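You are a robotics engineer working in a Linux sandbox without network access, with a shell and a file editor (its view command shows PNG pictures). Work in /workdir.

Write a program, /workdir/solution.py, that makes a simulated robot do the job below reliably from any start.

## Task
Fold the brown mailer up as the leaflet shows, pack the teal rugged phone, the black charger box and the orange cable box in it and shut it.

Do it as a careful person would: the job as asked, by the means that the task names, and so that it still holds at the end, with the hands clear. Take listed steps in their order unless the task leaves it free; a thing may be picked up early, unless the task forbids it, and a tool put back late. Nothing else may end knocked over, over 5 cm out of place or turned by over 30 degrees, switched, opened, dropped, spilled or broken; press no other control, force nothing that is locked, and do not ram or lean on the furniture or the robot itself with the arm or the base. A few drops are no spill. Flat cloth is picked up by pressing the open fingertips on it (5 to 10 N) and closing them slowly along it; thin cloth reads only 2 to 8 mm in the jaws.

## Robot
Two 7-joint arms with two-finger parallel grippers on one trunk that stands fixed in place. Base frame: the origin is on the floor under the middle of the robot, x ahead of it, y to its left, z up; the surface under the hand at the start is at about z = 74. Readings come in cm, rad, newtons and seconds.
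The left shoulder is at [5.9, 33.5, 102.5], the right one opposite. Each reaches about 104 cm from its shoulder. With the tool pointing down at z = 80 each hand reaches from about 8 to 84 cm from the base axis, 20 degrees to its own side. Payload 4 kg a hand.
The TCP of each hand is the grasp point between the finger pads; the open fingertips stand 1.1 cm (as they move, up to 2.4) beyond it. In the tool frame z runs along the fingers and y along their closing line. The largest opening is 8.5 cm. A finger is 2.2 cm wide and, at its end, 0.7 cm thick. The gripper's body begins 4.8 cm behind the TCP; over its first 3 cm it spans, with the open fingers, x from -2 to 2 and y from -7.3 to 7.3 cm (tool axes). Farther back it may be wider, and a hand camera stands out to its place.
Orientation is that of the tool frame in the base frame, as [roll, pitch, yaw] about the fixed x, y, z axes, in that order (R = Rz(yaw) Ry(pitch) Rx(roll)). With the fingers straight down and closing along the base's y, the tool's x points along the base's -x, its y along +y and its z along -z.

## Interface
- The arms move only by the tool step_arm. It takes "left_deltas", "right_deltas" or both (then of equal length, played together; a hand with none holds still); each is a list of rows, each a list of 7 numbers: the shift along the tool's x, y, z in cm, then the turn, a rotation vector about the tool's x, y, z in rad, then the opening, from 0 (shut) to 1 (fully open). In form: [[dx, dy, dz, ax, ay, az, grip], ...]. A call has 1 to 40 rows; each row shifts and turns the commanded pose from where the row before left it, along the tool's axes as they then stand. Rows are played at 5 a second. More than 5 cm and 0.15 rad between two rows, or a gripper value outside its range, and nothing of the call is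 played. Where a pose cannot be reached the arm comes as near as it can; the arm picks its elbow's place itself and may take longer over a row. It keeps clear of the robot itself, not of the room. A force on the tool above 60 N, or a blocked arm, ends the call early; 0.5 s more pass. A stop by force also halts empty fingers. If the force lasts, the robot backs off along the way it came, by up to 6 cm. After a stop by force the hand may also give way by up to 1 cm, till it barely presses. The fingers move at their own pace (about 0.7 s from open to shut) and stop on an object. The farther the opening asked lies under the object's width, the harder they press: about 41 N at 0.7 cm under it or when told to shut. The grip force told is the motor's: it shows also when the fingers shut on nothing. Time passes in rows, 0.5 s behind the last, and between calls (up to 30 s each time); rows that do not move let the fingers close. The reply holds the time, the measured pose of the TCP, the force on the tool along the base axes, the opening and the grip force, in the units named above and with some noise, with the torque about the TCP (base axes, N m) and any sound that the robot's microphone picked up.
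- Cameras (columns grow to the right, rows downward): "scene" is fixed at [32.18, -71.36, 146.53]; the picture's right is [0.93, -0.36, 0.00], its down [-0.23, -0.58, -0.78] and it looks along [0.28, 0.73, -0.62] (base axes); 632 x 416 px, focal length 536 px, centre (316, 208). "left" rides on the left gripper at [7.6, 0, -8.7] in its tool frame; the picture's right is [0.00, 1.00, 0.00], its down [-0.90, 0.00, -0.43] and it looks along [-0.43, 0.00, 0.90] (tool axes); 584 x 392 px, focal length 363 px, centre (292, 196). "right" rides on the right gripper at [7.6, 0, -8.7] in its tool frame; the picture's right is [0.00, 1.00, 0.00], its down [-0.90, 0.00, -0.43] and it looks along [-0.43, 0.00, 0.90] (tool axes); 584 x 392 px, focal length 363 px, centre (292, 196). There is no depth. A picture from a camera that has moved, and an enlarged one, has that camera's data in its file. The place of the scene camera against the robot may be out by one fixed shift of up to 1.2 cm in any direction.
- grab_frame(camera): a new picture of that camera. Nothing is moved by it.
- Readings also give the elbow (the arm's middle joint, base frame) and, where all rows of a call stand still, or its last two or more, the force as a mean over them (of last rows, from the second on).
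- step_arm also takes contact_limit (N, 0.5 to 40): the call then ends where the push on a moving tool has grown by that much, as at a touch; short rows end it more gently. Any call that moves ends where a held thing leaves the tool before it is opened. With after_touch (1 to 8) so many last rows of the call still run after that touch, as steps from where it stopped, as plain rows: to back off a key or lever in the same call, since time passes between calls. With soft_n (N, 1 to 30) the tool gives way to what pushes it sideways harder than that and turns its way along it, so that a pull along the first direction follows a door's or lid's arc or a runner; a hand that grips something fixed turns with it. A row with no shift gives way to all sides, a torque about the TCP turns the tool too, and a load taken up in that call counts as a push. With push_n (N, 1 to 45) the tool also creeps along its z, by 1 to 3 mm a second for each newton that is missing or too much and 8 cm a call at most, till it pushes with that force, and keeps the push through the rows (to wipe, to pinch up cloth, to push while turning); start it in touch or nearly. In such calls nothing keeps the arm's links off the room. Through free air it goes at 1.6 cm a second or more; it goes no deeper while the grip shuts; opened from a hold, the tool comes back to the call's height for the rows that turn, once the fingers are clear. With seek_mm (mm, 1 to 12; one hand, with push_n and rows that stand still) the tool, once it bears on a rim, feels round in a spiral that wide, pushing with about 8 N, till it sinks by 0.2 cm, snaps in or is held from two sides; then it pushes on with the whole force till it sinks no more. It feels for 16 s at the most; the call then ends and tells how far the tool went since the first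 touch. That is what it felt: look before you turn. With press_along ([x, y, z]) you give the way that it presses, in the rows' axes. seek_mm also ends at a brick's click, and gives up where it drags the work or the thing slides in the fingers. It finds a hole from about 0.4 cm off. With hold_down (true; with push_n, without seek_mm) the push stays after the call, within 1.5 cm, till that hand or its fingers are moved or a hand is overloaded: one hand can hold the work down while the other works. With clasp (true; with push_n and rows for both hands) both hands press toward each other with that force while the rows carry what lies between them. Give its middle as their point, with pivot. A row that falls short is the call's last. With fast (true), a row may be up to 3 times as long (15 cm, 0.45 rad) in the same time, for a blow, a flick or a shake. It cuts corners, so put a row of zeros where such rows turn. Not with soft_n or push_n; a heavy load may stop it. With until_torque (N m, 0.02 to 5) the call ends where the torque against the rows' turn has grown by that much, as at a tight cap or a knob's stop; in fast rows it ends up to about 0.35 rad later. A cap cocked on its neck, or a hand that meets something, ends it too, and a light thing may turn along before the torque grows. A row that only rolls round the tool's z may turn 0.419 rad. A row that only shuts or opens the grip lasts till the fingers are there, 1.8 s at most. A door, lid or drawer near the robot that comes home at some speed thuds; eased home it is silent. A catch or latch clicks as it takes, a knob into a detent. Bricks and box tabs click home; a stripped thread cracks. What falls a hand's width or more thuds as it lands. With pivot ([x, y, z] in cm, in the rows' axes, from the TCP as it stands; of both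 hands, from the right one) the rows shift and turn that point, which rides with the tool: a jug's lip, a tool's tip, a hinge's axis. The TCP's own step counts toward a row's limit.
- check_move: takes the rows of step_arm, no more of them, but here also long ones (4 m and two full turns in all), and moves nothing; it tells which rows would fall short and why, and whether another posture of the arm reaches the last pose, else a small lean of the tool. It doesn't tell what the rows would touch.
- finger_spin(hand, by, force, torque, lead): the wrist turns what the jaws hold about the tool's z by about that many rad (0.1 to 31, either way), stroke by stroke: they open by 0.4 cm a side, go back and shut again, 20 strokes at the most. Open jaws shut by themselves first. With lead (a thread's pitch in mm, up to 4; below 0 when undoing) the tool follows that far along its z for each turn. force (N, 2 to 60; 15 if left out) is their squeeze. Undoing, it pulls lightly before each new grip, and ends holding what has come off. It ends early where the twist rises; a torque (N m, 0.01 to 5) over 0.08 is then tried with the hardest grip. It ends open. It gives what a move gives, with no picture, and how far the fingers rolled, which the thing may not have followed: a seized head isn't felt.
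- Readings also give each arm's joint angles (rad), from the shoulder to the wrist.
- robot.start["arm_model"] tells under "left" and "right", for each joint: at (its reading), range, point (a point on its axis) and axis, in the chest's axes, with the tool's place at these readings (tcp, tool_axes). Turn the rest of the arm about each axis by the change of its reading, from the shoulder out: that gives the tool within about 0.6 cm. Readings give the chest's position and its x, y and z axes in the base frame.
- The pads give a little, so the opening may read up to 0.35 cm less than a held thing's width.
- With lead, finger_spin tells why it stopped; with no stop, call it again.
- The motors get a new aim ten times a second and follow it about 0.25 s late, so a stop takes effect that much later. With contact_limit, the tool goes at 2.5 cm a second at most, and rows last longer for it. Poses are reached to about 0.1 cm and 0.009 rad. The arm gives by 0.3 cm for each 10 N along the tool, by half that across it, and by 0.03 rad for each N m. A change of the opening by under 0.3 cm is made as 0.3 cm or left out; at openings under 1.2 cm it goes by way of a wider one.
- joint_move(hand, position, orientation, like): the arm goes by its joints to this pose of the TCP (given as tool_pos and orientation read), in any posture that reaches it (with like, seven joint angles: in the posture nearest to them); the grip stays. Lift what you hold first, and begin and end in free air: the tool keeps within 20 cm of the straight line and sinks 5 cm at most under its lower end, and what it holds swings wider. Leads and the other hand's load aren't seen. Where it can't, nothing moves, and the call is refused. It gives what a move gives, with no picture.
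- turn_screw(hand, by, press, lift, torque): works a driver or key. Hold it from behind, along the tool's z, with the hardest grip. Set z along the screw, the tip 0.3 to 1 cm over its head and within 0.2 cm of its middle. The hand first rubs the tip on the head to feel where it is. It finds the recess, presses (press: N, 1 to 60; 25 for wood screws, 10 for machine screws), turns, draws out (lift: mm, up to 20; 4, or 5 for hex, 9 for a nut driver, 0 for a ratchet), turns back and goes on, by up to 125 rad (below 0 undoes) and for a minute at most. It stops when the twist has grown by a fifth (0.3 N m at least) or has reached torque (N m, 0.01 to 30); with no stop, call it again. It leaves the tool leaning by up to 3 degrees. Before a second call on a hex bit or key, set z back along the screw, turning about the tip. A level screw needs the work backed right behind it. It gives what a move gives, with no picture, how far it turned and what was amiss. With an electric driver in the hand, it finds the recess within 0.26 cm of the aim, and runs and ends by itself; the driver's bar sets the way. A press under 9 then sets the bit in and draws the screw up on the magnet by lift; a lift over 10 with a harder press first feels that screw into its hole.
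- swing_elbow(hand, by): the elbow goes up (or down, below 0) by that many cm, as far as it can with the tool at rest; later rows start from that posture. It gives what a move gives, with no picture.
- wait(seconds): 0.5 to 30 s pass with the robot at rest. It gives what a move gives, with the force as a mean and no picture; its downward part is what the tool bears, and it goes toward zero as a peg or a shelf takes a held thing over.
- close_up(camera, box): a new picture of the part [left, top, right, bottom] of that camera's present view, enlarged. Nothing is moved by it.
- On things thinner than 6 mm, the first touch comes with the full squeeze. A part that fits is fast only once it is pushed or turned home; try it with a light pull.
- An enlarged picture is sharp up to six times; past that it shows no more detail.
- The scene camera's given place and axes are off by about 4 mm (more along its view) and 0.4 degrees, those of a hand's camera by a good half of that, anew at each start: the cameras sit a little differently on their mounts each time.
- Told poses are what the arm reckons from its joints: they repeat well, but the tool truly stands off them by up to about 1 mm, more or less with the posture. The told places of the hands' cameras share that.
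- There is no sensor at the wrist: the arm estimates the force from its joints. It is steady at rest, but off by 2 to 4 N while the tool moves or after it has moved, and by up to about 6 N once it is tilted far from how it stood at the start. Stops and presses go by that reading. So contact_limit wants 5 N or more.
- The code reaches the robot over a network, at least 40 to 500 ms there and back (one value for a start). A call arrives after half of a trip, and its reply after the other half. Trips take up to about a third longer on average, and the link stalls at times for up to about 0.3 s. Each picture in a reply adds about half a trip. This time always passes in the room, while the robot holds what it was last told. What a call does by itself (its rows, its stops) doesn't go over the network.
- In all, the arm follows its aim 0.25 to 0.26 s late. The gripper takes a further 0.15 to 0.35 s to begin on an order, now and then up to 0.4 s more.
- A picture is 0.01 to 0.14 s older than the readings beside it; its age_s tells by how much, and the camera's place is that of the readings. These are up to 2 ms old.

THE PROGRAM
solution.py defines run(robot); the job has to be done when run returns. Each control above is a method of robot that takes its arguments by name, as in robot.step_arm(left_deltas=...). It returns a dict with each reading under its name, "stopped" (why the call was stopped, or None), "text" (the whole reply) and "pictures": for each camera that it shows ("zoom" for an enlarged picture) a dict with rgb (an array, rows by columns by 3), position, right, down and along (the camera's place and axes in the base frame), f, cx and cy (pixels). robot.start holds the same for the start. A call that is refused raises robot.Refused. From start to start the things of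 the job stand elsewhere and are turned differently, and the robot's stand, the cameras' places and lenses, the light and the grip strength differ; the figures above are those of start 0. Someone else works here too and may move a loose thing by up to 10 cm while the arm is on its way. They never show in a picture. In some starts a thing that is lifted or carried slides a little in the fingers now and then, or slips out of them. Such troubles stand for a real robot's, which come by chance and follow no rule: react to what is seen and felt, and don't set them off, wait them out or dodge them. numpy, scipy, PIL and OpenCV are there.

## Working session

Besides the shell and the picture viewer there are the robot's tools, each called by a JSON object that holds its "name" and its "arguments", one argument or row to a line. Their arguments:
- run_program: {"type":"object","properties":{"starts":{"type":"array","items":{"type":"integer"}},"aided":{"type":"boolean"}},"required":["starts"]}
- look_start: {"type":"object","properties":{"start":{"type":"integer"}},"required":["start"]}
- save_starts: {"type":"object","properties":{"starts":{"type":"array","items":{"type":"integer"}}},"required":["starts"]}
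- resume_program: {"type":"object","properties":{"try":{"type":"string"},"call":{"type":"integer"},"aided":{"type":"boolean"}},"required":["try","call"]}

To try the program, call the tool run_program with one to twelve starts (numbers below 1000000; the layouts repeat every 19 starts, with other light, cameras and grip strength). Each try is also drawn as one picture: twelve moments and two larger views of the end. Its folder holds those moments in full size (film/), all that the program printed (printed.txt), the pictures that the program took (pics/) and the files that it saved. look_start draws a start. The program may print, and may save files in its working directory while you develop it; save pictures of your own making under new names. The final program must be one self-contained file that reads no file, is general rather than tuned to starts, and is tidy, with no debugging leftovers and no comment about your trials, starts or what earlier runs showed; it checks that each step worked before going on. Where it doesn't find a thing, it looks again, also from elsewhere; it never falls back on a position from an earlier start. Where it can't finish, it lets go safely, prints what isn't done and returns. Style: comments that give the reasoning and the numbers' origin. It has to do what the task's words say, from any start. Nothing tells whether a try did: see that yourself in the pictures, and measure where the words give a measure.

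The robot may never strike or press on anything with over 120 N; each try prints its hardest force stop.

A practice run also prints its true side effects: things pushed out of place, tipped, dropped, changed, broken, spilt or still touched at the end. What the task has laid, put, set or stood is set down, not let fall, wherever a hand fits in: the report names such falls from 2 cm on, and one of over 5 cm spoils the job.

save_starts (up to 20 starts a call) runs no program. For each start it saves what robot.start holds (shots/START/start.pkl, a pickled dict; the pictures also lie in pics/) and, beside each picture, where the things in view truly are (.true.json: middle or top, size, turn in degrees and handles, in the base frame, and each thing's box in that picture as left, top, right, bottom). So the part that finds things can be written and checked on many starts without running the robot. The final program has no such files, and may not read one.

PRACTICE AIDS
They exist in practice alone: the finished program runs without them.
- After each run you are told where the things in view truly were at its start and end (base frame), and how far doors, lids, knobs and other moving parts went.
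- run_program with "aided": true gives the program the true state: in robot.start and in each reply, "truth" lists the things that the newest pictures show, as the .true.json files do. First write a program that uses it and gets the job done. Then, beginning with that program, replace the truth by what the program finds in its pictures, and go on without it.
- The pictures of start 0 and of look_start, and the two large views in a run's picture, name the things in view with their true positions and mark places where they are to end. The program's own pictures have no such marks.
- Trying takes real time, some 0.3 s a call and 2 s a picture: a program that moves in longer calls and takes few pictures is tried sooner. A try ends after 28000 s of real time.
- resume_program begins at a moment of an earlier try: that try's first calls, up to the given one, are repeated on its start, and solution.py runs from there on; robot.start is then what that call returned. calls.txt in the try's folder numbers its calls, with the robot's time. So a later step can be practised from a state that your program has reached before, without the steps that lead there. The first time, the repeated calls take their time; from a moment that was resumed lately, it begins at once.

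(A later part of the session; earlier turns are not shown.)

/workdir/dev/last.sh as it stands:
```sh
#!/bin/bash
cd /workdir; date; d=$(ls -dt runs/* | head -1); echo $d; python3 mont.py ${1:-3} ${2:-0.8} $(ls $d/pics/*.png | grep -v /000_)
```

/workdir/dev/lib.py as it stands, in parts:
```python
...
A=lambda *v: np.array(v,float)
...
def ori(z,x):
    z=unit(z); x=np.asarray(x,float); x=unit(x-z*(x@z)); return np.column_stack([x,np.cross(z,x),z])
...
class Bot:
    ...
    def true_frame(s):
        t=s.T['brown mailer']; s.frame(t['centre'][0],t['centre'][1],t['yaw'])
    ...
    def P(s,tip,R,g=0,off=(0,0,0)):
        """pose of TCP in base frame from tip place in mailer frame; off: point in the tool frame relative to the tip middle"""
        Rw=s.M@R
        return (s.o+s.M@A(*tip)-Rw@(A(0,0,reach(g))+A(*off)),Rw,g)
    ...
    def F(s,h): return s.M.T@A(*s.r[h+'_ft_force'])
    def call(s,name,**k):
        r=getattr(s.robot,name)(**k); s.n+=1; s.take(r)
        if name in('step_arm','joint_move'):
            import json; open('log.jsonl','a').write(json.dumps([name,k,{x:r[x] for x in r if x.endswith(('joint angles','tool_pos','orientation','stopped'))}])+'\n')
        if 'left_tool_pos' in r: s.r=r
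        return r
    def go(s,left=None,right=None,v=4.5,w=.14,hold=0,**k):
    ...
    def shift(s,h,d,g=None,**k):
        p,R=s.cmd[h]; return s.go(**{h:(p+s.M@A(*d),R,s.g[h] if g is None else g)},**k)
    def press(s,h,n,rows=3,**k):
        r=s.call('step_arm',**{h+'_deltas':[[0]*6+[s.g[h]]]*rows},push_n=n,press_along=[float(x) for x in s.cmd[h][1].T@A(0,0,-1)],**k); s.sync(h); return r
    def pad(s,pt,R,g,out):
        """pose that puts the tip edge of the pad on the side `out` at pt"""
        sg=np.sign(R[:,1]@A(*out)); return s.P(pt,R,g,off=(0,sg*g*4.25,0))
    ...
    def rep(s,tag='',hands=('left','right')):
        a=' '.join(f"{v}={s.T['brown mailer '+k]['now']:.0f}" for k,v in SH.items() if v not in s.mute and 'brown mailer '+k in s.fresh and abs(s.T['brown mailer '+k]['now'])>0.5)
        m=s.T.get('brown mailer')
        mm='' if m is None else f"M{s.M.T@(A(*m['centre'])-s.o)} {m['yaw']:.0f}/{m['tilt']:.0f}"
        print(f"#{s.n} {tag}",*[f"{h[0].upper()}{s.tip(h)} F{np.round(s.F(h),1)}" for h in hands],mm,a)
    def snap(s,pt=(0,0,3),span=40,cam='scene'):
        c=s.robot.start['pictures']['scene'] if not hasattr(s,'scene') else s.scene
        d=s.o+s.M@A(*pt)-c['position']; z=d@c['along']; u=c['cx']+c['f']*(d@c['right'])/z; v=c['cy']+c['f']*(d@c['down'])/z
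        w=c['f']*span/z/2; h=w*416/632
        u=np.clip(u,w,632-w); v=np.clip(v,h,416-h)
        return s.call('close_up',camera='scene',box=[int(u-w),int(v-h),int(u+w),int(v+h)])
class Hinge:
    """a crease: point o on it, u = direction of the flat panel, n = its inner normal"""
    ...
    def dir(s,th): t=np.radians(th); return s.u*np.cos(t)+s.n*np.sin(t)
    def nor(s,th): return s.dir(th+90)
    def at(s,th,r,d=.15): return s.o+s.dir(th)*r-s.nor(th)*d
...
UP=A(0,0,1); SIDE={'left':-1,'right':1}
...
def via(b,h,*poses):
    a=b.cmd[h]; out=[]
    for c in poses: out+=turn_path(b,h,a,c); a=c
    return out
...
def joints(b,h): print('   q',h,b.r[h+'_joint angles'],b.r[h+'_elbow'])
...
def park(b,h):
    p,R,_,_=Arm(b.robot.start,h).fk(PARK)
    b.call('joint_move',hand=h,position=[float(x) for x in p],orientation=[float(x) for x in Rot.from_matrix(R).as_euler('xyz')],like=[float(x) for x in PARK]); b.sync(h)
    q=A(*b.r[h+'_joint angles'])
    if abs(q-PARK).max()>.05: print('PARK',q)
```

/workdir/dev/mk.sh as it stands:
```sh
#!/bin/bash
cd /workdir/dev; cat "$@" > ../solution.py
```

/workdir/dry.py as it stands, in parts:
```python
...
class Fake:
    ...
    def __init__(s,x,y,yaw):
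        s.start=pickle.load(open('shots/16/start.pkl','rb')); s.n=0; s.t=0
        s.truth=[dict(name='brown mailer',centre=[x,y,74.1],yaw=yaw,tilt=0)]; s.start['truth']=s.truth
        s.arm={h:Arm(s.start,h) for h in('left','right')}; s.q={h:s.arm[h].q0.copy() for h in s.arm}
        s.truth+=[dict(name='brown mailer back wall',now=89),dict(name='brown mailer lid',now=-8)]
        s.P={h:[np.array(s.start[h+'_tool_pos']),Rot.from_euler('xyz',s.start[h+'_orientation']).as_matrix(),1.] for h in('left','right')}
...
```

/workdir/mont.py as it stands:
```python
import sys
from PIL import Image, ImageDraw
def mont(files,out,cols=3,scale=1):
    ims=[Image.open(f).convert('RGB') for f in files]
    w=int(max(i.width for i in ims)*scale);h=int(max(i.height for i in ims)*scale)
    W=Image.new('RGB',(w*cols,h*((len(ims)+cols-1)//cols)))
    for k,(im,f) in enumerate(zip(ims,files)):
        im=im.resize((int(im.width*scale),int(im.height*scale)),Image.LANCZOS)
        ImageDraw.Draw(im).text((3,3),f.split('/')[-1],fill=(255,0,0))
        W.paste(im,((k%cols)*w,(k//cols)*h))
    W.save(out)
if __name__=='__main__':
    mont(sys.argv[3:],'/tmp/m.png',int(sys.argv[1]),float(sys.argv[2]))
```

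{"name": "resume_program", "arguments": {
  "try": "028_start16",
  "call": 169,
  "aided": true
}}

```text
start 16: the program ran to its end; ended at 495 s after 26 calls; force stops 0; side effects: none; picture: runs/029_start16/film.png
truly, at the start (base frame, cm): brown mailer middle [41.4, 8.6, 74.1], turned -98.0 degrees; teal rugged phone middle [56.2, 34.4, 74.8], turned -107.0 degrees; brown mailer inside top [41.8, 8.5, 74.3], turned -98.0 degrees; black charger box middle [65.7, -16.9, 75.3], turned -84.0 degrees; orange cable box middle [37.8, -25.9, 74.9], turned 179.0 degrees; brown mailer left back ear middle [51.9, 19.4, 74.1], turned to 0.0 degrees (shut 90.0, open 0.0); brown mailer left wall top middle [43.6, 24.9, 74.1], turned to 0.0 degrees (shut 90.0, open 0.0); brown mailer left outer wall middle [43.1, 21.4, 74.1], turned to -0.0 degrees (shut 90.0, open 0.0); brown mailer left inner wall middle [44.1, 28.3, 74.1], turned to 0.0 degrees (shut 90.0, open 0.0); brown mailer left lid wing middle [60.7, 17.1, 74.1], turned to 0.0 degrees (shut 90.0, open 0.0); brown mailer back wall middle [50.4, 7.4, 74.1], turned to -0.0 degrees (shut 90.0, open 0.0); brown mailer left front ear middle [34.2, 21.8, 74.1], turned to -0.0 degrees (shut 90.0, open 0.0); brown mailer right back ear middle [48.7, -4.6, 74.1], turned to -0.0 degrees (shut 90.0, open 0.0); brown mailer right inner wall middle [38.8, -11.2, 74.1], turned to 0.0 degrees (shut 90.0, open 0.0); brown mailer right lid wing middle [57.8, -4.8, 74.1], turned to 0.0 degrees (shut 90.0, open 0.0); brown mailer right wall top middle [39.2, -7.8, 74.1], turned to 0.0 degrees (shut 90.0, open 0.0)
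truly, at the end (base frame, cm): brown mailer middle [43.7, 8.9, 74.1], turned -96.0 degrees; teal rugged phone middle [43.3, 9.1, 75.1], turned -6.0 degrees; brown mailer inside top [44.1, 8.9, 74.3], turned -96.0 degrees; black charger box middle [43.8, 12.1, 77.2], turned 84.0 degrees; orange cable box middle [43.4, 5.7, 76.8], turned -96.0 degrees; brown mailer left lid wing middle [49.3, 17.8, 86.5], turned to 72.2 degrees (shut 90.0, open 0.0); blue narrow plug middle [43.2, 50.3, 74.4], turned -90.0 degrees; brown mailer left wall top middle [44.7, 18.4, 80.4], turned to 90.5 degrees (shut 90.0, open 0.0); powerbank middle [47.0, -57.0, 75.5], turned -90.0 degrees; blue wide plug middle [43.2, 54.7, 74.4], turned -90.0 degrees; brown mailer left outer wall middle [44.7, 18.7, 77.3], turned to 89.6 degrees (shut 90.0, open 0.0); black cased phone middle [62.6, 52.5, 79.7], turned -90.0 degrees; powerbank lid middle [36.0, -55.0, 75.2], turned -87.0 degrees; brown mailer left inner wall middle [44.6, 18.0, 77.3], turned to 88.9 degrees (shut 90.0, open 0.0); blue usb cable middle [35.1, 52.5, 74.2]; cell clamp middle [47.0, -58.7, 75.5], turned -90.0 degrees
truly, parts that move: brown mailer left back ear turns from 90 (shut) to 0 (open) degrees: 0 at the start, 0 to 0 on the way, 0 at the end; brown mailer left wall top turns from 90 (shut) to 0 (open) degrees: 0 at the start, 0 to 90.6 on the way, 90.5 at the end; brown mailer left outer wall turns from 90 (shut) to 0 (open) degrees: -0 at the start, -0 to 89.6 on the way, 89.6 at the end; brown mailer left inner wall turns from 90 (shut) to 0 (open) degrees: 0 at the start, 0 to 88.9 on the way, 88.9 at the end; brown mailer left lid wing turns from 90 (shut) to 0 (open) degrees: 0 at the start, 0 to 134.5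 on the way, 72.2 at the end; brown mailer back wall turns from 90 (shut) to 0 (open) degrees: -0 at the start, -0 to 89.8 on the way, 89.5 at the end; brown mailer left front ear turns from 90 (shut) to 0 (open) degrees: -0 at the start, -0 to -0 on the way, -0 at the end; brown mailer right back ear turns from 90 (shut) to 0 (open) degrees: -0 at the start, -0 to -0 on the way, -0 at the end
PARK [-0.88  0.47 -1.07  1.71  0.44  1.24  0.24]
PARK [-0.87  0.48 -1.08  1.71  0.45  1.25  0.23]
[44.85, 38.71, 98.82] [3.138, 0.019, -0.546] [17.3, 47.9, 140.18] [44.9, -38.66, 98.76]
#7 hold 0.29 L[-0.98  7.66 16.5 ] F[ 0.3 -3.   1.5] M[-0.01  0.1   0.1 ] -96/0 B=90 lid=-9 Lw=8
#9 top R[ 5.6   4.61 13.83] F[-0.2 -0.7  0.5] L[-1.04  7.73 16.51] F[-1.6 -0.3  0.7] M[-0.11  0.09  0.2 ] -96/0 B=90 lid=-9 Lw=8 Rw=149
   q right [-0.464, 1.047, -1.145, 2.089, -0.777, -0.044, -0.965] [37.91, -50.0, 124.0]
PARK [-0.87  0.47 -1.07  1.71  0.44  1.25  0.24]
#16 wing M[-0.01  0.1   0.1 ] -96/0 Lw=8
#18 hold 0.29 R[ 0.97  7.62 16.74] F[-0.5  2.5 -1.4] M[0.  0.  0.1] -96/0 B=90 lid=-9 Lw=8 Rw=86
#19 top L[-6.34  3.75 13.79] F[-2.6 -5.2  1. ] R[ 1.02  7.68 16.74] F[3.4 1.4 0.7] M[0.1  0.01 0.2 ] -96/0 B=90 lid=-9 tuck=1 Lw=134 Rw=86
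   q left [-0.747, 0.92, -0.838, 1.89, -0.49, 0.73, -0.883] [29.8, 56.1, 128.42]
#26 wing M[-0.01  0.1   0.1 ] -96/0 Lw=72
```

```bash
cd /workdir; dev/last.sh 2 1
```

```text
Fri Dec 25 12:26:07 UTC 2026
runs/029_start16
```

View /tmp/m.png

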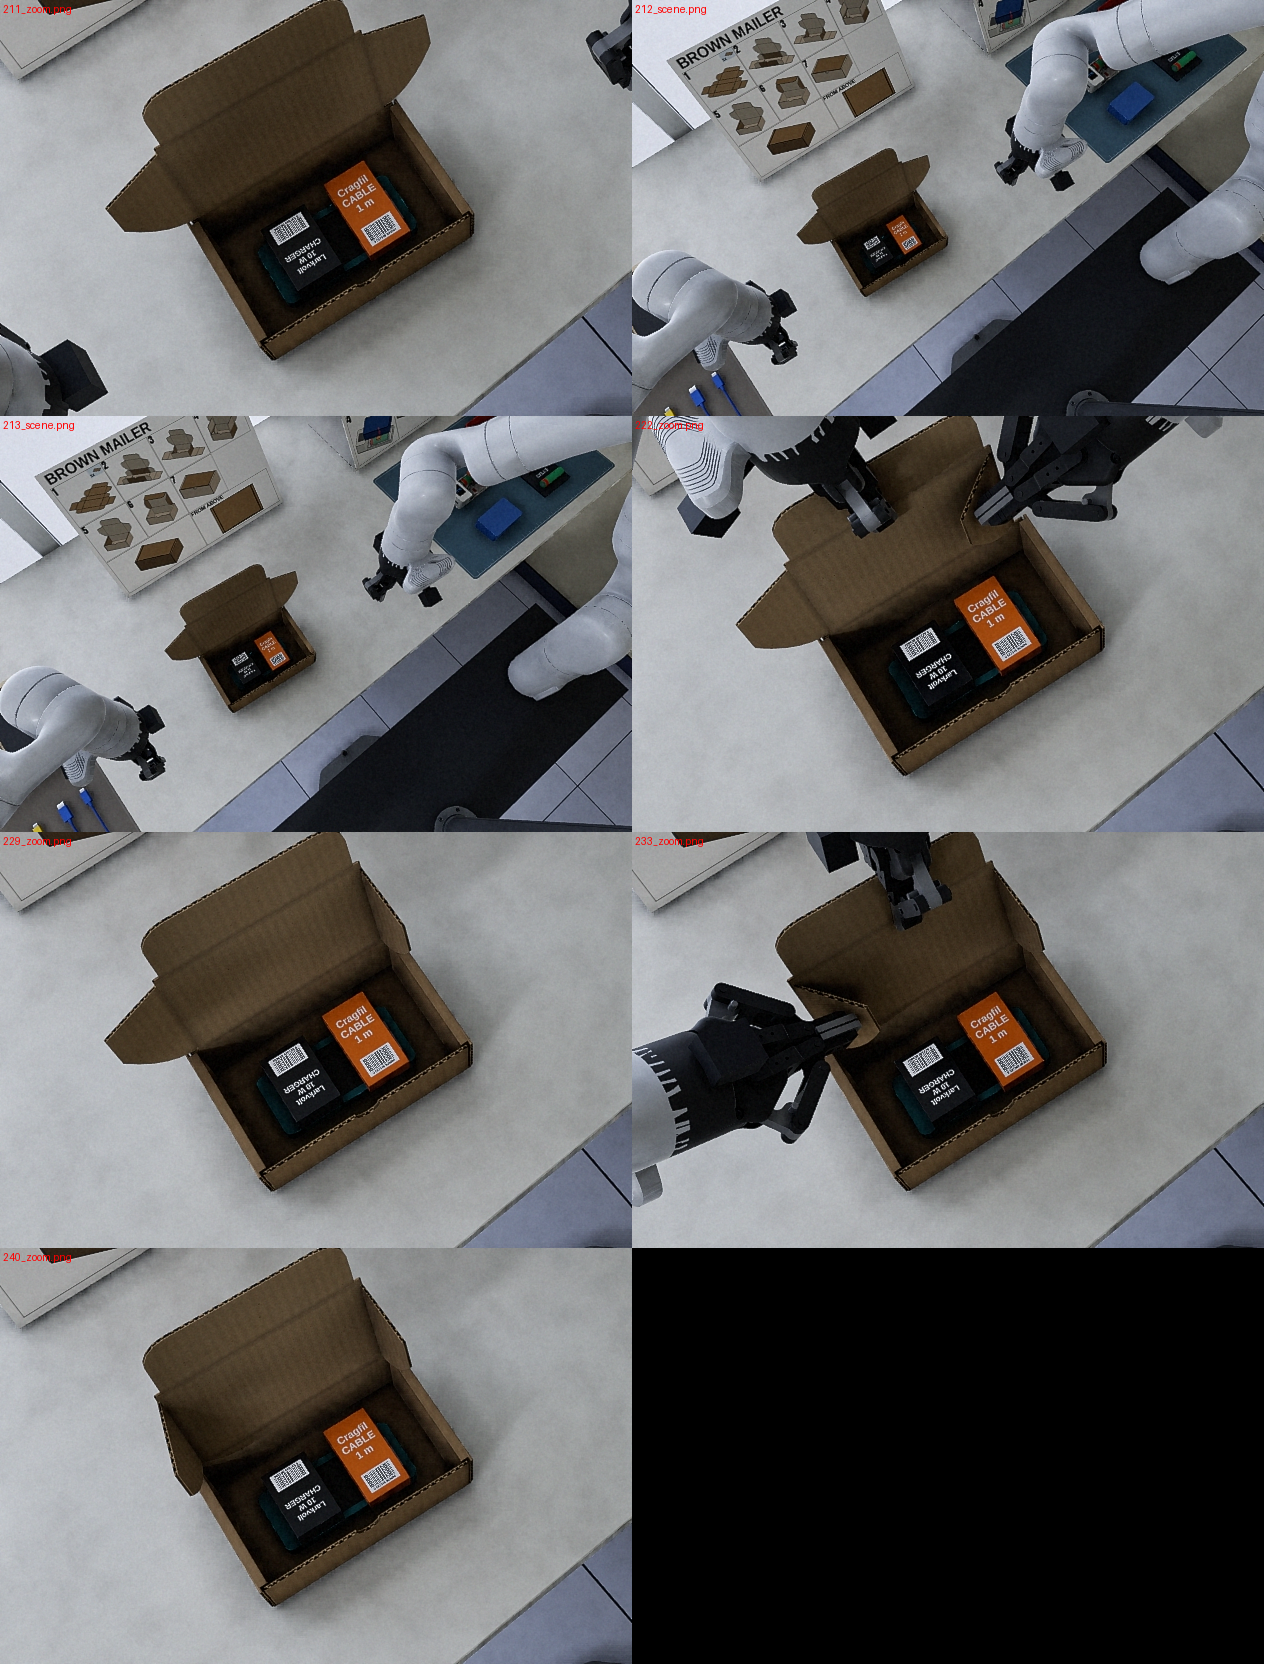

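```bash
cd /workdir; cat >> dev/steps.py <<'E'
def flap_pose(b,s,a,th,g,r=2.3,x=3.5,be=45):
    H=Hinge((0,5.95,6.45),(0,1,0)); F=Hinge(H.at(a,11.44,0),H.dir(a),H.nor(a)); be=np.radians(be)
    R=ori(-(np.cos(be)*F.dir(th)+np.sin(be)*A(s,0,0)),(s,0,0))
    return b.P(F.at(th,r,0)+A(x*s,0,0),R,g)
def flap(b,a,top=110):
    h='right'; P=lambda *x,**k:flap_pose(b,1,*x,**k)
    b.go(right=via(b,h,P(a,0,.7,r=10,x=12))+[P(a,0,.7)]); b.go(right=P(a,0,0),hold=4); b.rep(f'hold {b.r[h+"_gripper_width"]}',[h])
    b.go(right=[P(a+(95-a)*t/top,t,0) for t in np.linspace(0,top,9)[1:]],hold=3); b.rep('top',[h]); joints(b,h); b.snap((0,0,10),50)
    b.go(right=[P(95,t,0) for t in (95,80,65)]); b.go(right=P(95,65,.35),hold=2); b.go(right=P(95,65,.35,r=9,x=14)); b.snap((0,0,10),50); b.rep('flap',[])
def shut(b):
    H=Hinge((-4,5.95,6.45),(0,1,0)); RL=ori((.7,-.2,-1),(-1,0,0)); RR=ori((-.3,.2,-1),(1,0,0))
    def push(a):
        n=-H.nor(a); corners=[RL@A(i*1.1,j*.75,0) for i in(-1,1) for j in(-1,1)]
        return b.P(H.at(a,9.8)-n*min(c@n for c in corners),RL)
    guide=lambda y,z=7.0:b.P((3.5,y-.75,z),RR)
    b.go(left=via(b,'left',b.P((-18,12,24),RL),b.P((-4,11,21),RL))+[push(a) for a in (70,85,100,115,130,146)],right=via(b,'right',b.P((14,-13,14),RR))); b.rep('lid'); b.snap((0,0,10),50)
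    b.go(right=[guide(-11,9),guide(-8,8),guide(-6.5,7.3),guide(-5.1)],v=1.5); b.rep('guide'); b.snap((0,0,10),50)
    for a in (152,158,163):
        b.go(left=push(a),v=.7); b.rep(a)
    b.go(right=[guide(-8),b.P((14,-13,14),RR)]); b.rep('off')
    for a in (170,175,178,180,181):
        b.go(left=push(a),v=.7); b.rep(a,['left'])
    b.call('wait',seconds=6); b.snap((0,0,10),50)
    for a in (178,174):
        b.go(left=push(a),v=.7); b.rep(a,['left'])
    b.shift('left',(-12,0,12)); b.call('wait',seconds=10); b.snap((0,0,5),40); b.rep('end',[])
E
cat > dev/e9.py <<'E'
def run(robot):
    b=Bot(robot); b.call('grab_frame',camera='scene'); b.true_frame()
    b.mute='Li Lt Lo Ro B Lfe Lbe Rfe Rbe Ri Rt'.split()
    flap(b,81); b.true_frame(); shut(b)
E
dev/mk.sh lib.py kin.py steps.py e9.py; sed -i 's/s.q={h:s.arm\[h\].q0.copy() for h in s.arm}/s.q={h:(PARK.copy() if "park" in sys.argv else s.arm[h].q0.copy()) for h in s.arm}\n        for h in s.arm: p,R,_,_=s.arm[h].fk(s.q[h]); s.start[h+"_tool_pos"]=list(p); s.start[h+"_orientation"]=list(Rot.from_matrix(R).as_euler("xyz")); s.start[h+"_joint angles"]=list(s.q[h])/' dry.py; python dry.py 43.5 8.9 -96 park; python dry.py 50 0 -90 park; tail -1 runs/029_start16/calls.txt
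```

```text
time 58 calls 22
time 58 calls 22
195 494.2 s close_upcall 3 t=12 ['flap', 'run', '<module>']: ['SHORT 0.203', 'jump 0.6', 'right j4 0.00']
call 4 t=14 ['flap', 'run', '<module>']: ['SHORT 0.028', 'right j4 0.00']
call 5 t=16 ['flap', 'run', '<module>']: ['SHORT 0.024', 'right j4 0.00']
call 6 t=17 ['flap', 'run', '<module>']: ['SHORT 0.532', 'right j4 0.00']
call 7 t=24 ['shut', 'run', '<module>']: ['SHORT 0.690', 'right j4 0.00']
call 3 t=12 ['flap', 'run', '<module>']: ['right j4 0.07']
call 4 t=14 ['flap', 'run', '<module>']: ['right j4 0.04']
call 5 t=16 ['flap', 'run', '<module>']: ['right j4 0.06']
call 6 t=17 ['flap', 'run', '<module>']: ['SHORT 0.330', 'right j4 0.00']
call 7 t=24 ['shut', 'run', '<module>']: ['SHORT 0.339', 'right j4 0.00']
```

```bash
cd /workdir; python - <<'E'
s=open('dev/steps.py').read()
s=s.replace("g,r=2.3,x=3.5,be=45","g,r=2.6,x=5.0,be=60").replace("def flap(b,a,top=110)","def flap(b,a,top=95)").replace("P(a,0,.7,r=10,x=12)","P(a,0,.7,r=8,x=14)")
s=s.replace("a+(95-a)*t/top","a+(90-a)*t/top").replace("[P(95,t,0) for t in (95,80,65)]); b.go(right=P(95,65,.35),hold=2); b.go(right=P(95,65,.35,r=9,x=14))","[P(90,t,0) for t in (80,65,52)]); b.go(right=P(90,52,.3),hold=2); b.go(right=P(90,52,.3,r=4,x=15))")
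s=s.replace("(70,85,100,115,130,146)","(70,85,100,115,130,142,152)").replace("(152,158,163)","(156,160,164)").replace("guide(-11,9),guide(-8,8),guide(-6.5,7.3)","guide(-12,8),guide(-8,7.3),guide(-6.5,7)")
s=s.replace("right=via(b,'right',b.P((14,-13,14),RR)))","right=via(b,'right',b.P((20,-4,18),RR),b.P((14,-12,14),RR)))")
s=s.replace("RR=ori((-.3,.2,-1),(1,0,0))","RR=ori((-.2,.15,-1),(1,0,0))")
open('dev/steps.py','w').write(s)
E
dev/mk.sh lib.py kin.py steps.py e9.py;python dry.py 43.5 8.9 -96 park; python dry.py 50 0 -90 park
```

```text
time 59 calls 22
time 59 calls 22call 3 t=13 ['flap', 'run', '<module>']: ['right j4 0.03']
call 4 t=15 ['flap', 'run', '<module>']: ['right j4 0.02']
call 5 t=16 ['flap', 'run', '<module>']: ['right j4 0.09']
call 6 t=18 ['flap', 'run', '<module>']: ['SHORT 0.055', 'right j4 0.00']
call 7 t=25 ['shut', 'run', '<module>']: ['SHORT 0.043', 'right j4 0.00']
call 8 t=29 ['shut', 'run', '<module>']: ['right j7 0.00']
call 12 t=34 ['shut', 'run', '<module>']: ['right j7 0.10']
```

```bash
cd /workdir; python - <<'E'
s=open('dev/steps.py').read()
s=s.replace("g,r=2.6,x=5.0,be=60","g,r=2.7,x=6.0,be=72").replace("b.go(right=P(90,52,.3,r=4,x=15));","b.go(right=[P(90,52,.3,r=3,x=15),P(90,0,.3,r=4,x=20)]); park(b,h);")
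open('dev/steps.py','w').write(s)
E
dev/mk.sh lib.py kin.py steps.py e9.py;python dry.py 43.5 8.9 -96 park; python dry.py 50 0 -90 park
```

```text
time 63 calls 23
time 63 calls 23call 9 t=33 ['shut', 'run', '<module>']: ['right j7 0.00']
call 13 t=38 ['shut', 'run', '<module>']: ['right j7 0.09']
```

{"name": "resume_program", "arguments": {
  "try": "029_start16",
  "call": 195,
  "aided": true
}}

```text
start 16: the program ran to its end; ended at 577 s after 31 calls; force stops 0; side effects: none; picture: runs/030_start16/film.png
truly, at the start (base frame, cm): brown mailer middle [41.4, 8.6, 74.1], turned -98.0 degrees; teal rugged phone middle [56.2, 34.4, 74.8], turned -107.0 degrees; brown mailer inside top [41.8, 8.5, 74.3], turned -98.0 degrees; black charger box middle [65.7, -16.9, 75.3], turned -84.0 degrees; orange cable box middle [37.8, -25.9, 74.9], turned 179.0 degrees; brown mailer left back ear middle [51.9, 19.4, 74.1], turned to 0.0 degrees (shut 90.0, open 0.0); brown mailer left wall top middle [43.6, 24.9, 74.1], turned to 0.0 degrees (shut 90.0, open 0.0); brown mailer left outer wall middle [43.1, 21.4, 74.1], turned to -0.0 degrees (shut 90.0, open 0.0); brown mailer left inner wall middle [44.1, 28.3, 74.1], turned to 0.0 degrees (shut 90.0, open 0.0); brown mailer left lid wing middle [60.7, 17.1, 74.1], turned to 0.0 degrees (shut 90.0, open 0.0); brown mailer back wall middle [50.4, 7.4, 74.1], turned to -0.0 degrees (shut 90.0, open 0.0); brown mailer left front ear middle [34.2, 21.8, 74.1], turned to -0.0 degrees (shut 90.0, open 0.0); brown mailer right back ear middle [48.7, -4.6, 74.1], turned to -0.0 degrees (shut 90.0, open 0.0); brown mailer right inner wall middle [38.8, -11.2, 74.1], turned to 0.0 degrees (shut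 90.0, open 0.0); brown mailer right lid wing middle [57.8, -4.8, 74.1], turned to 0.0 degrees (shut 90.0, open 0.0); brown mailer right wall top middle [39.2, -7.8, 74.1], turned to 0.0 degrees (shut 90.0, open 0.0)
truly, at the end (base frame, cm): brown mailer middle [36.5, 8.1, 74.1], turned -63.0 degrees; teal rugged phone middle [36.2, 8.2, 75.1], turned 24.0 degrees; brown mailer inside top [36.9, 8.3, 74.3], turned -63.0 degrees; black charger box middle [35.3, 11.0, 77.2], turned 115.0 degrees; orange cable box middle [37.9, 5.4, 76.8], turned -64.0 degrees; brown mailer right lid wing middle [43.4, 1.7, 86.1], turned to 86.8 degrees (shut 90.0, open 0.0); brown mailer right wall top middle [40.9, -0.4, 80.4], turned to 92.8 degrees (shut 90.0, open 0.0); brown mailer left lid wing middle [35.1, 18.0, 86.1], turned to 71.4 degrees (shut 90.0, open 0.0); brown mailer right front ear middle [38.0, -1.9, 77.2], turned to 89.5 degrees (shut 90.0, open 0.0); brown mailer front wall middle [31.3, 5.4, 77.3], turned to 89.7 degrees (shut 90.0, open 0.0); brown mailer tuck flap middle [39.6, 9.7, 94.1], turned to 35.7 degrees (shut 90.0, open 0.0); brown mailer right inner wall middle [40.7, 0.0, 77.3], turned to 86.6 degrees (shut 90.0, open 0.0); brown mailer right outer wall middle [41.1, -0.7, 77.3], turned to 89.6 degrees (shut 90.0, open 0.0); brown mailer lid middle [41.4, 10.6, 86.2], turned to 1.5 degrees (shut 90.0, open 0.0); brown mailer left wall top middle [32.2, 16.6, 80.5], turned to 90.3 degrees (shut 90.0, open 0.0); brown mailer back wall middle [41.7, 10.8, 77.3], turned to 91.2 degrees (shut 90.0, open 0.0)
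truly, parts that move: brown mailer left back ear turns from 90 (shut) to 0 (open) degrees: 0 at the start, 0 to 0 on the way, 0 at the end; brown mailer left wall top turns from 90 (shut) to 0 (open) degrees: 0 at the start, 0 to 90.6 on the way, 90.3 at the end; brown mailer left outer wall turns from 90 (shut) to 0 (open) degrees: -0 at the start, -0 to 89.6 on the way, 89.6 at the end; brown mailer left inner wall turns from 90 (shut) to 0 (open) degrees: 0 at the start, 0 to 89 on the way, 89 at the end; brown mailer left lid wing turns from 90 (shut) to 0 (open) degrees: 0 at the start, 0 to 134 on the way, 71.4 at the end; brown mailer back wall turns from 90 (shut) to 0 (open) degrees: -0 at the start, -0 to 91.2 on the way, 91.2 at the end; brown mailer left front ear turns from 90 (shut) to 0 (open) degrees: -0 at the start, -0 to -0 on the way, -0 at the end; brown mailer right back ear turns from 90 (shut) to 0 (open) degrees: -0 at the start, -0 to -0 on the way, -0 at the end
#4 hold 0.29 R[ 6.09  7.97 20.45] F[0.1 3.6 0.9] M[0.  0.  0.1] -96/0 F=90 lid=-8 tuck=-1 Lw=72 Rw=87
#5 top R[ 6.05  2.98 17.62] F[-1.9 -0.5  1.4] M[0.03 1.61 0.2 ] -95/0 F=90 lid=8 tuck=86 Lw=72 Rw=87
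   q right [-0.707, 1.977, -1.333, 2.34, 0.283, -0.504, 0.281] [34.91, -58.98, 86.42]
#11 flap M[-0.05  1.4   0.1 ] -96/0 Lw=72
#12 lid L[-4.1  -2.4  11.81] F[-1.9 -2.8  2.7] R[ 14.09 -12.16  13.94] F[-0.9  1.5  0.3] M[ 0.8  -6.65  0.1 ] -73/0 F=90 lid=7 tuck=44 Lw=72 Rw=87
#14 guide L[-4.09 -2.38 11.86] F[-1.2 -2.8  3. ] R[ 3.57 -5.97  6.96] F[-2.1 -0.6  0.5] M[ 0.92 -6.84  0.1 ] -72/0 F=90 lid=5 tuck=40 Lw=72 Rw=87
#16 156 L[-4.08 -2.83 11.2 ] F[-1.3 -3.   2.4] R[ 3.6  -5.97  6.98] F[-1.4 -0.1  0.6] M[ 1.05 -7.13  0.1 ] -70/0 F=90 lid=6 tuck=35 Lw=72 Rw=87
#17 160 L[-4.06 -3.13 10.6 ] F[-1.7 -1.9  3.6] R[ 3.6  -5.98  7.01] F[-1.  -1.3  0.2] M[ 1.16 -7.22  0.1 ] -69/0 F=90 lid=7 tuck=32 Lw=72 Rw=87
#18 164 L[-4.09 -3.37  9.89] F[-1.8 -1.8  2.9] R[ 3.59 -5.96  7.01] F[-0.9 -0.4  0.7] M[ 1.28 -7.41  0.1 ] -68/0 F=90 lid=7 tuck=29 Lw=72 Rw=87
#19 off L[-4.06 -3.37  9.84] F[-1.7 -3.3  1.5] R[ 14.12 -13.12  13.98] F[-0.4  2.3  0.4] M[ 1.29 -7.51  0.1 ] -67/0 F=90 lid=6 tuck=35 Lw=72 Rw=87
#20 170 L[-4.11 -3.73  8.81] F[-1.7 -1.4  2.2] M[ 1.43 -7.89  0.1 ] -65/0 F=90 lid=6 tuck=35 Lw=72 Rw=87
#21 175 L[-4.12 -3.93  8.05] F[ 0.8 -1.1  1.6] M[ 1.54 -7.98  0.1 ] -65/0 F=90 lid=6 tuck=36 Lw=72 Rw=87
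#22 178 L[-4.09 -4.01  7.58] F[-1.1 -2.5  3.2] M[ 1.56 -8.18  0.1 ] -64/0 F=90 lid=5 tuck=36 Lw=72 Rw=87
#23 180 L[-4.18 -4.09  7.29] F[ 0.1 -2.6  1.9] M[ 1.56 -8.18  0.1 ] -64/0 F=90 lid=5 tuck=36 Lw=72 Rw=87
#24 181 L[-4.19 -4.11  7.09] F[-0.3 -2.4  2.3] M[ 1.56 -8.18  0.1 ] -63/0 F=90 lid=5 tuck=36 Lw=72 Rw=87
#27 178 L[-4.12 -4.01  7.59] F[-1.  -3.1  1.6] M[ 1.57 -8.28  0.1 ] -63/0 F=90 lid=4 tuck=36 Lw=71 Rw=87
#28 174 L[-4.14 -3.96  8.25] F[-0.9 -3.6  1.5] M[ 1.58 -8.38  0.1 ] -63/0 F=90 lid=3 tuck=36 Lw=71 Rw=87
#31 end M[ 1.58 -8.38  0.1 ] -63/0 F=90 lid=2 tuck=36 Lw=71 Rw=87
```

```bash
cd /workdir; python mont.py 3 .8 $(ls $(ls -dt runs/* | head -1)/pics/*zoom.png | tail -6)
```

```text
(no output)
```

View /tmp/m.png

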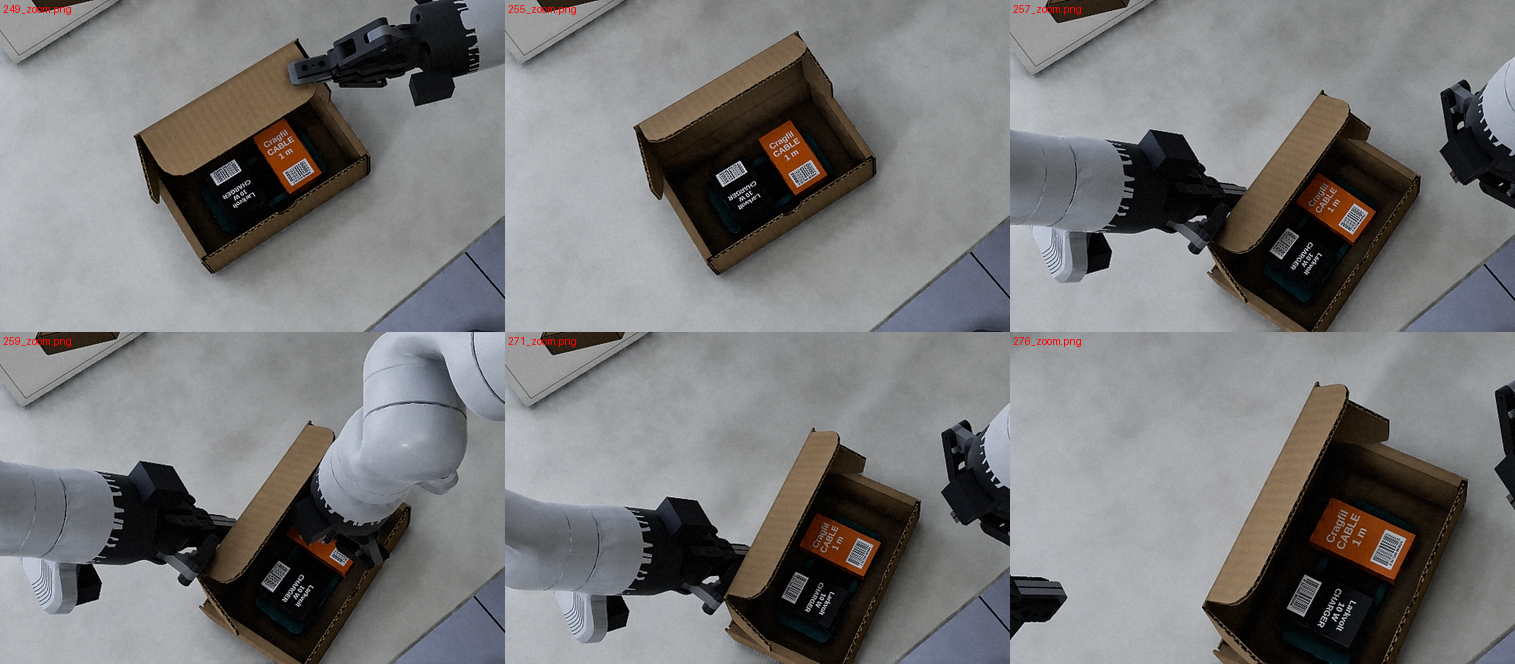

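```bash
cd /workdir
python - <<'E'
s=open('dev/steps.py').read()
s=s[:s.index('def flap_pose')]+'''def flap_pose(b,s,a,th,g,r=3.2,x=6.3,be=80):
    H=Hinge((0,5.95,6.45),(0,1,0)); F=Hinge(H.at(a,11.44,0),H.dir(a),H.nor(a)); be=np.radians(be)
    R=ori(-(np.cos(be)*F.dir(th)+np.sin(be)*A(s,0,0)),-F.dir(th))
    return b.P(F.at(th,r,0)+A(x*s,0,0),R,g)
def backstop(b):
    R=ori((.72,-.28,-.65),(0,1,0))
    b.go(left=via(b,'left',b.P((-20,9,14),R),b.P((-10,9,5),R))+[b.P((-4.5,8,3),R),b.P((-4.5,7.3,3),R)]); b.rep('stop',['left'])
def flap(b,a,top=103):
    h='right'; P=lambda *x,**k:flap_pose(b,1,*x,**k)
    b.go(right=via(b,h,P(a,0,.7,r=4,x=16))+[P(a,0,.7)]); b.go(right=P(a,0,0),hold=4); b.rep(f'hold {b.r[h+"_gripper_width"]}',[h])
    b.go(right=[P(a+(122-a)*t/top,t,0) for t in np.linspace(0,top,9)[1:]],hold=5); b.rep('top'); joints(b,h); b.snap((0,0,10),50)
    b.go(right=[P(103,55,0)]); b.go(right=P(103,55,.3),hold=2); b.go(right=[P(103,55,.3,r=3,x=15),P(90,0,.3,r=4,x=20)]); park(b,h); b.snap((0,0,10),50); b.rep('flap',[])
def shut(b):
    H=Hinge((-3,5.95,6.45),(0,1,0)); R=ori((-.2,.2,-1),(1,0,0)); g=.85; h='right'
    def at(al,th,r=4.2):
        a=180-al; F=Hinge(H.at(a,11.44,0),H.dir(a),H.nor(a)); return b.pad(F.at(th,r),R,g,(0,-1,0))
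    al=180-b.T['brown mailer lid']['now']-90; th=b.T['brown mailer tuck flap']['now']
    p=at(al,th); b.go(right=via(b,h,(p[0]+A(0,-12,6),p[1],g),(p[0]+UP*4,p[1],g))+[p]); b.rep('touch',[h])
    b.go(right=[at(a,t) for a,t in ((65,60),(55,62),(45,66),(38,75))],v=1.5); b.rep('38',[h])
    b.go(right=[at(a,t) for a,t in ((35,90),(33,100),(31,109))],v=1); b.rep('31',[h]); b.snap((0,0,8),40)
    b.go(right=[at(a,t) for a,t in ((27,109),(23,108))],v=.6); b.rep('23',[h]); b.snap((0,0,8),40)
    Q=lambda y,z,R=R:b.pad((-3,y,z),R,g,(0,-1,0))
    b.go(right=[Q(-5.6,6.6),Q(-6.4,6.5)],v=.6); b.rep('off',[h])
    for z in (5.9,5.4,5.1): b.go(right=Q(-6.5,z),v=.4); b.rep(z,[h])
    b.go(right=Q(-6.5,9),v=1); b.rep('up',[h]); b.snap((0,0,8),40)
    R=ori((-.2,0,-1),(1,0,0))
    b.go(right=[b.P((-2,-4,11),R,0),b.P((0,-4,9.5),R)]); b.shift(h,(0,0,-3.5),v=.4,contact_limit=10); b.rep('press',[h]); b.press(h,15,rows=35); b.rep('held',[h])
    b.shift(h,(0,0,3),v=.4); b.rep('rel',[h]); b.go(right=b.P((18,-4,15),R),left=b.P((-20,10,14),b.M.T@b.cmd['left'][1])); b.call('wait',seconds=10); b.snap((0,0,5),40); b.rep('end',[])
'''
open('dev/steps.py','w').write(s)
E
cat > dev/e9.py <<'E'
def run(robot):
    b=Bot(robot); b.call('grab_frame',camera='scene'); b.true_frame()
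    b.mute='Li Lt Lo Ro B F Lfe Lbe Rfe Rbe Ri Rt'.split(); b.T.setdefault('brown mailer tuck flap',dict(now=50))
    backstop(b); flap(b,81); b.true_frame()
    b.T['brown mailer lid']=b.T.get('brown mailer lid',dict(now=12)); b.T['brown mailer lid']['now']=180-90-(90-13) if 'brown mailer lid' not in b.fresh else b.T['brown mailer lid']['now']
    shut(b)
E
sed -i "s/al=180-b.T\['brown mailer lid'\]\['now'\]-90; th=b.T\['brown mailer tuck flap'\]\['now'\]/al=77; th=55/" dev/steps.py
dev/mk.sh lib.py kin.py steps.py e9.py;python dry.py 43.5 8.9 -96 park; python dry.py 48 0 -90 park
```

```text
time 72 calls 23
time 73 calls 23call 4 t=19 ['flap', 'run', '<module>']: ['right j2 0.03']
call 5 t=22 ['flap', 'run', '<module>']: ['right j2 0.06']
call 8 joint_move right ['park', 'flap', 'run'] dev 5 sink 2 arms 54 from [-0.94  1.17 -1.05  2.02 -0.77  0.68 -0.76]
call 10 t=37 ['shut', 'run', '<module>']: ['right j7 0.03']
call 11 t=38 ['shut', 'run', '<module>']: ['right j7 0.02']
call 12 t=40 ['shut', 'run', '<module>']: ['right j7 0.00']
call 13 t=41 ['shut', 'run', '<module>']: ['right j7 0.00']
call 14 t=43 ['shut', 'run', '<module>']: ['right j7 0.00']
call 15 t=44 ['shut', 'run', '<module>']: ['right j7 0.00']
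call 16 t=45 ['shut', 'run', '<module>']: ['right j7 0.00']
call 17 t=46 ['shut', 'run', '<module>']: ['right j7 0.01']
```

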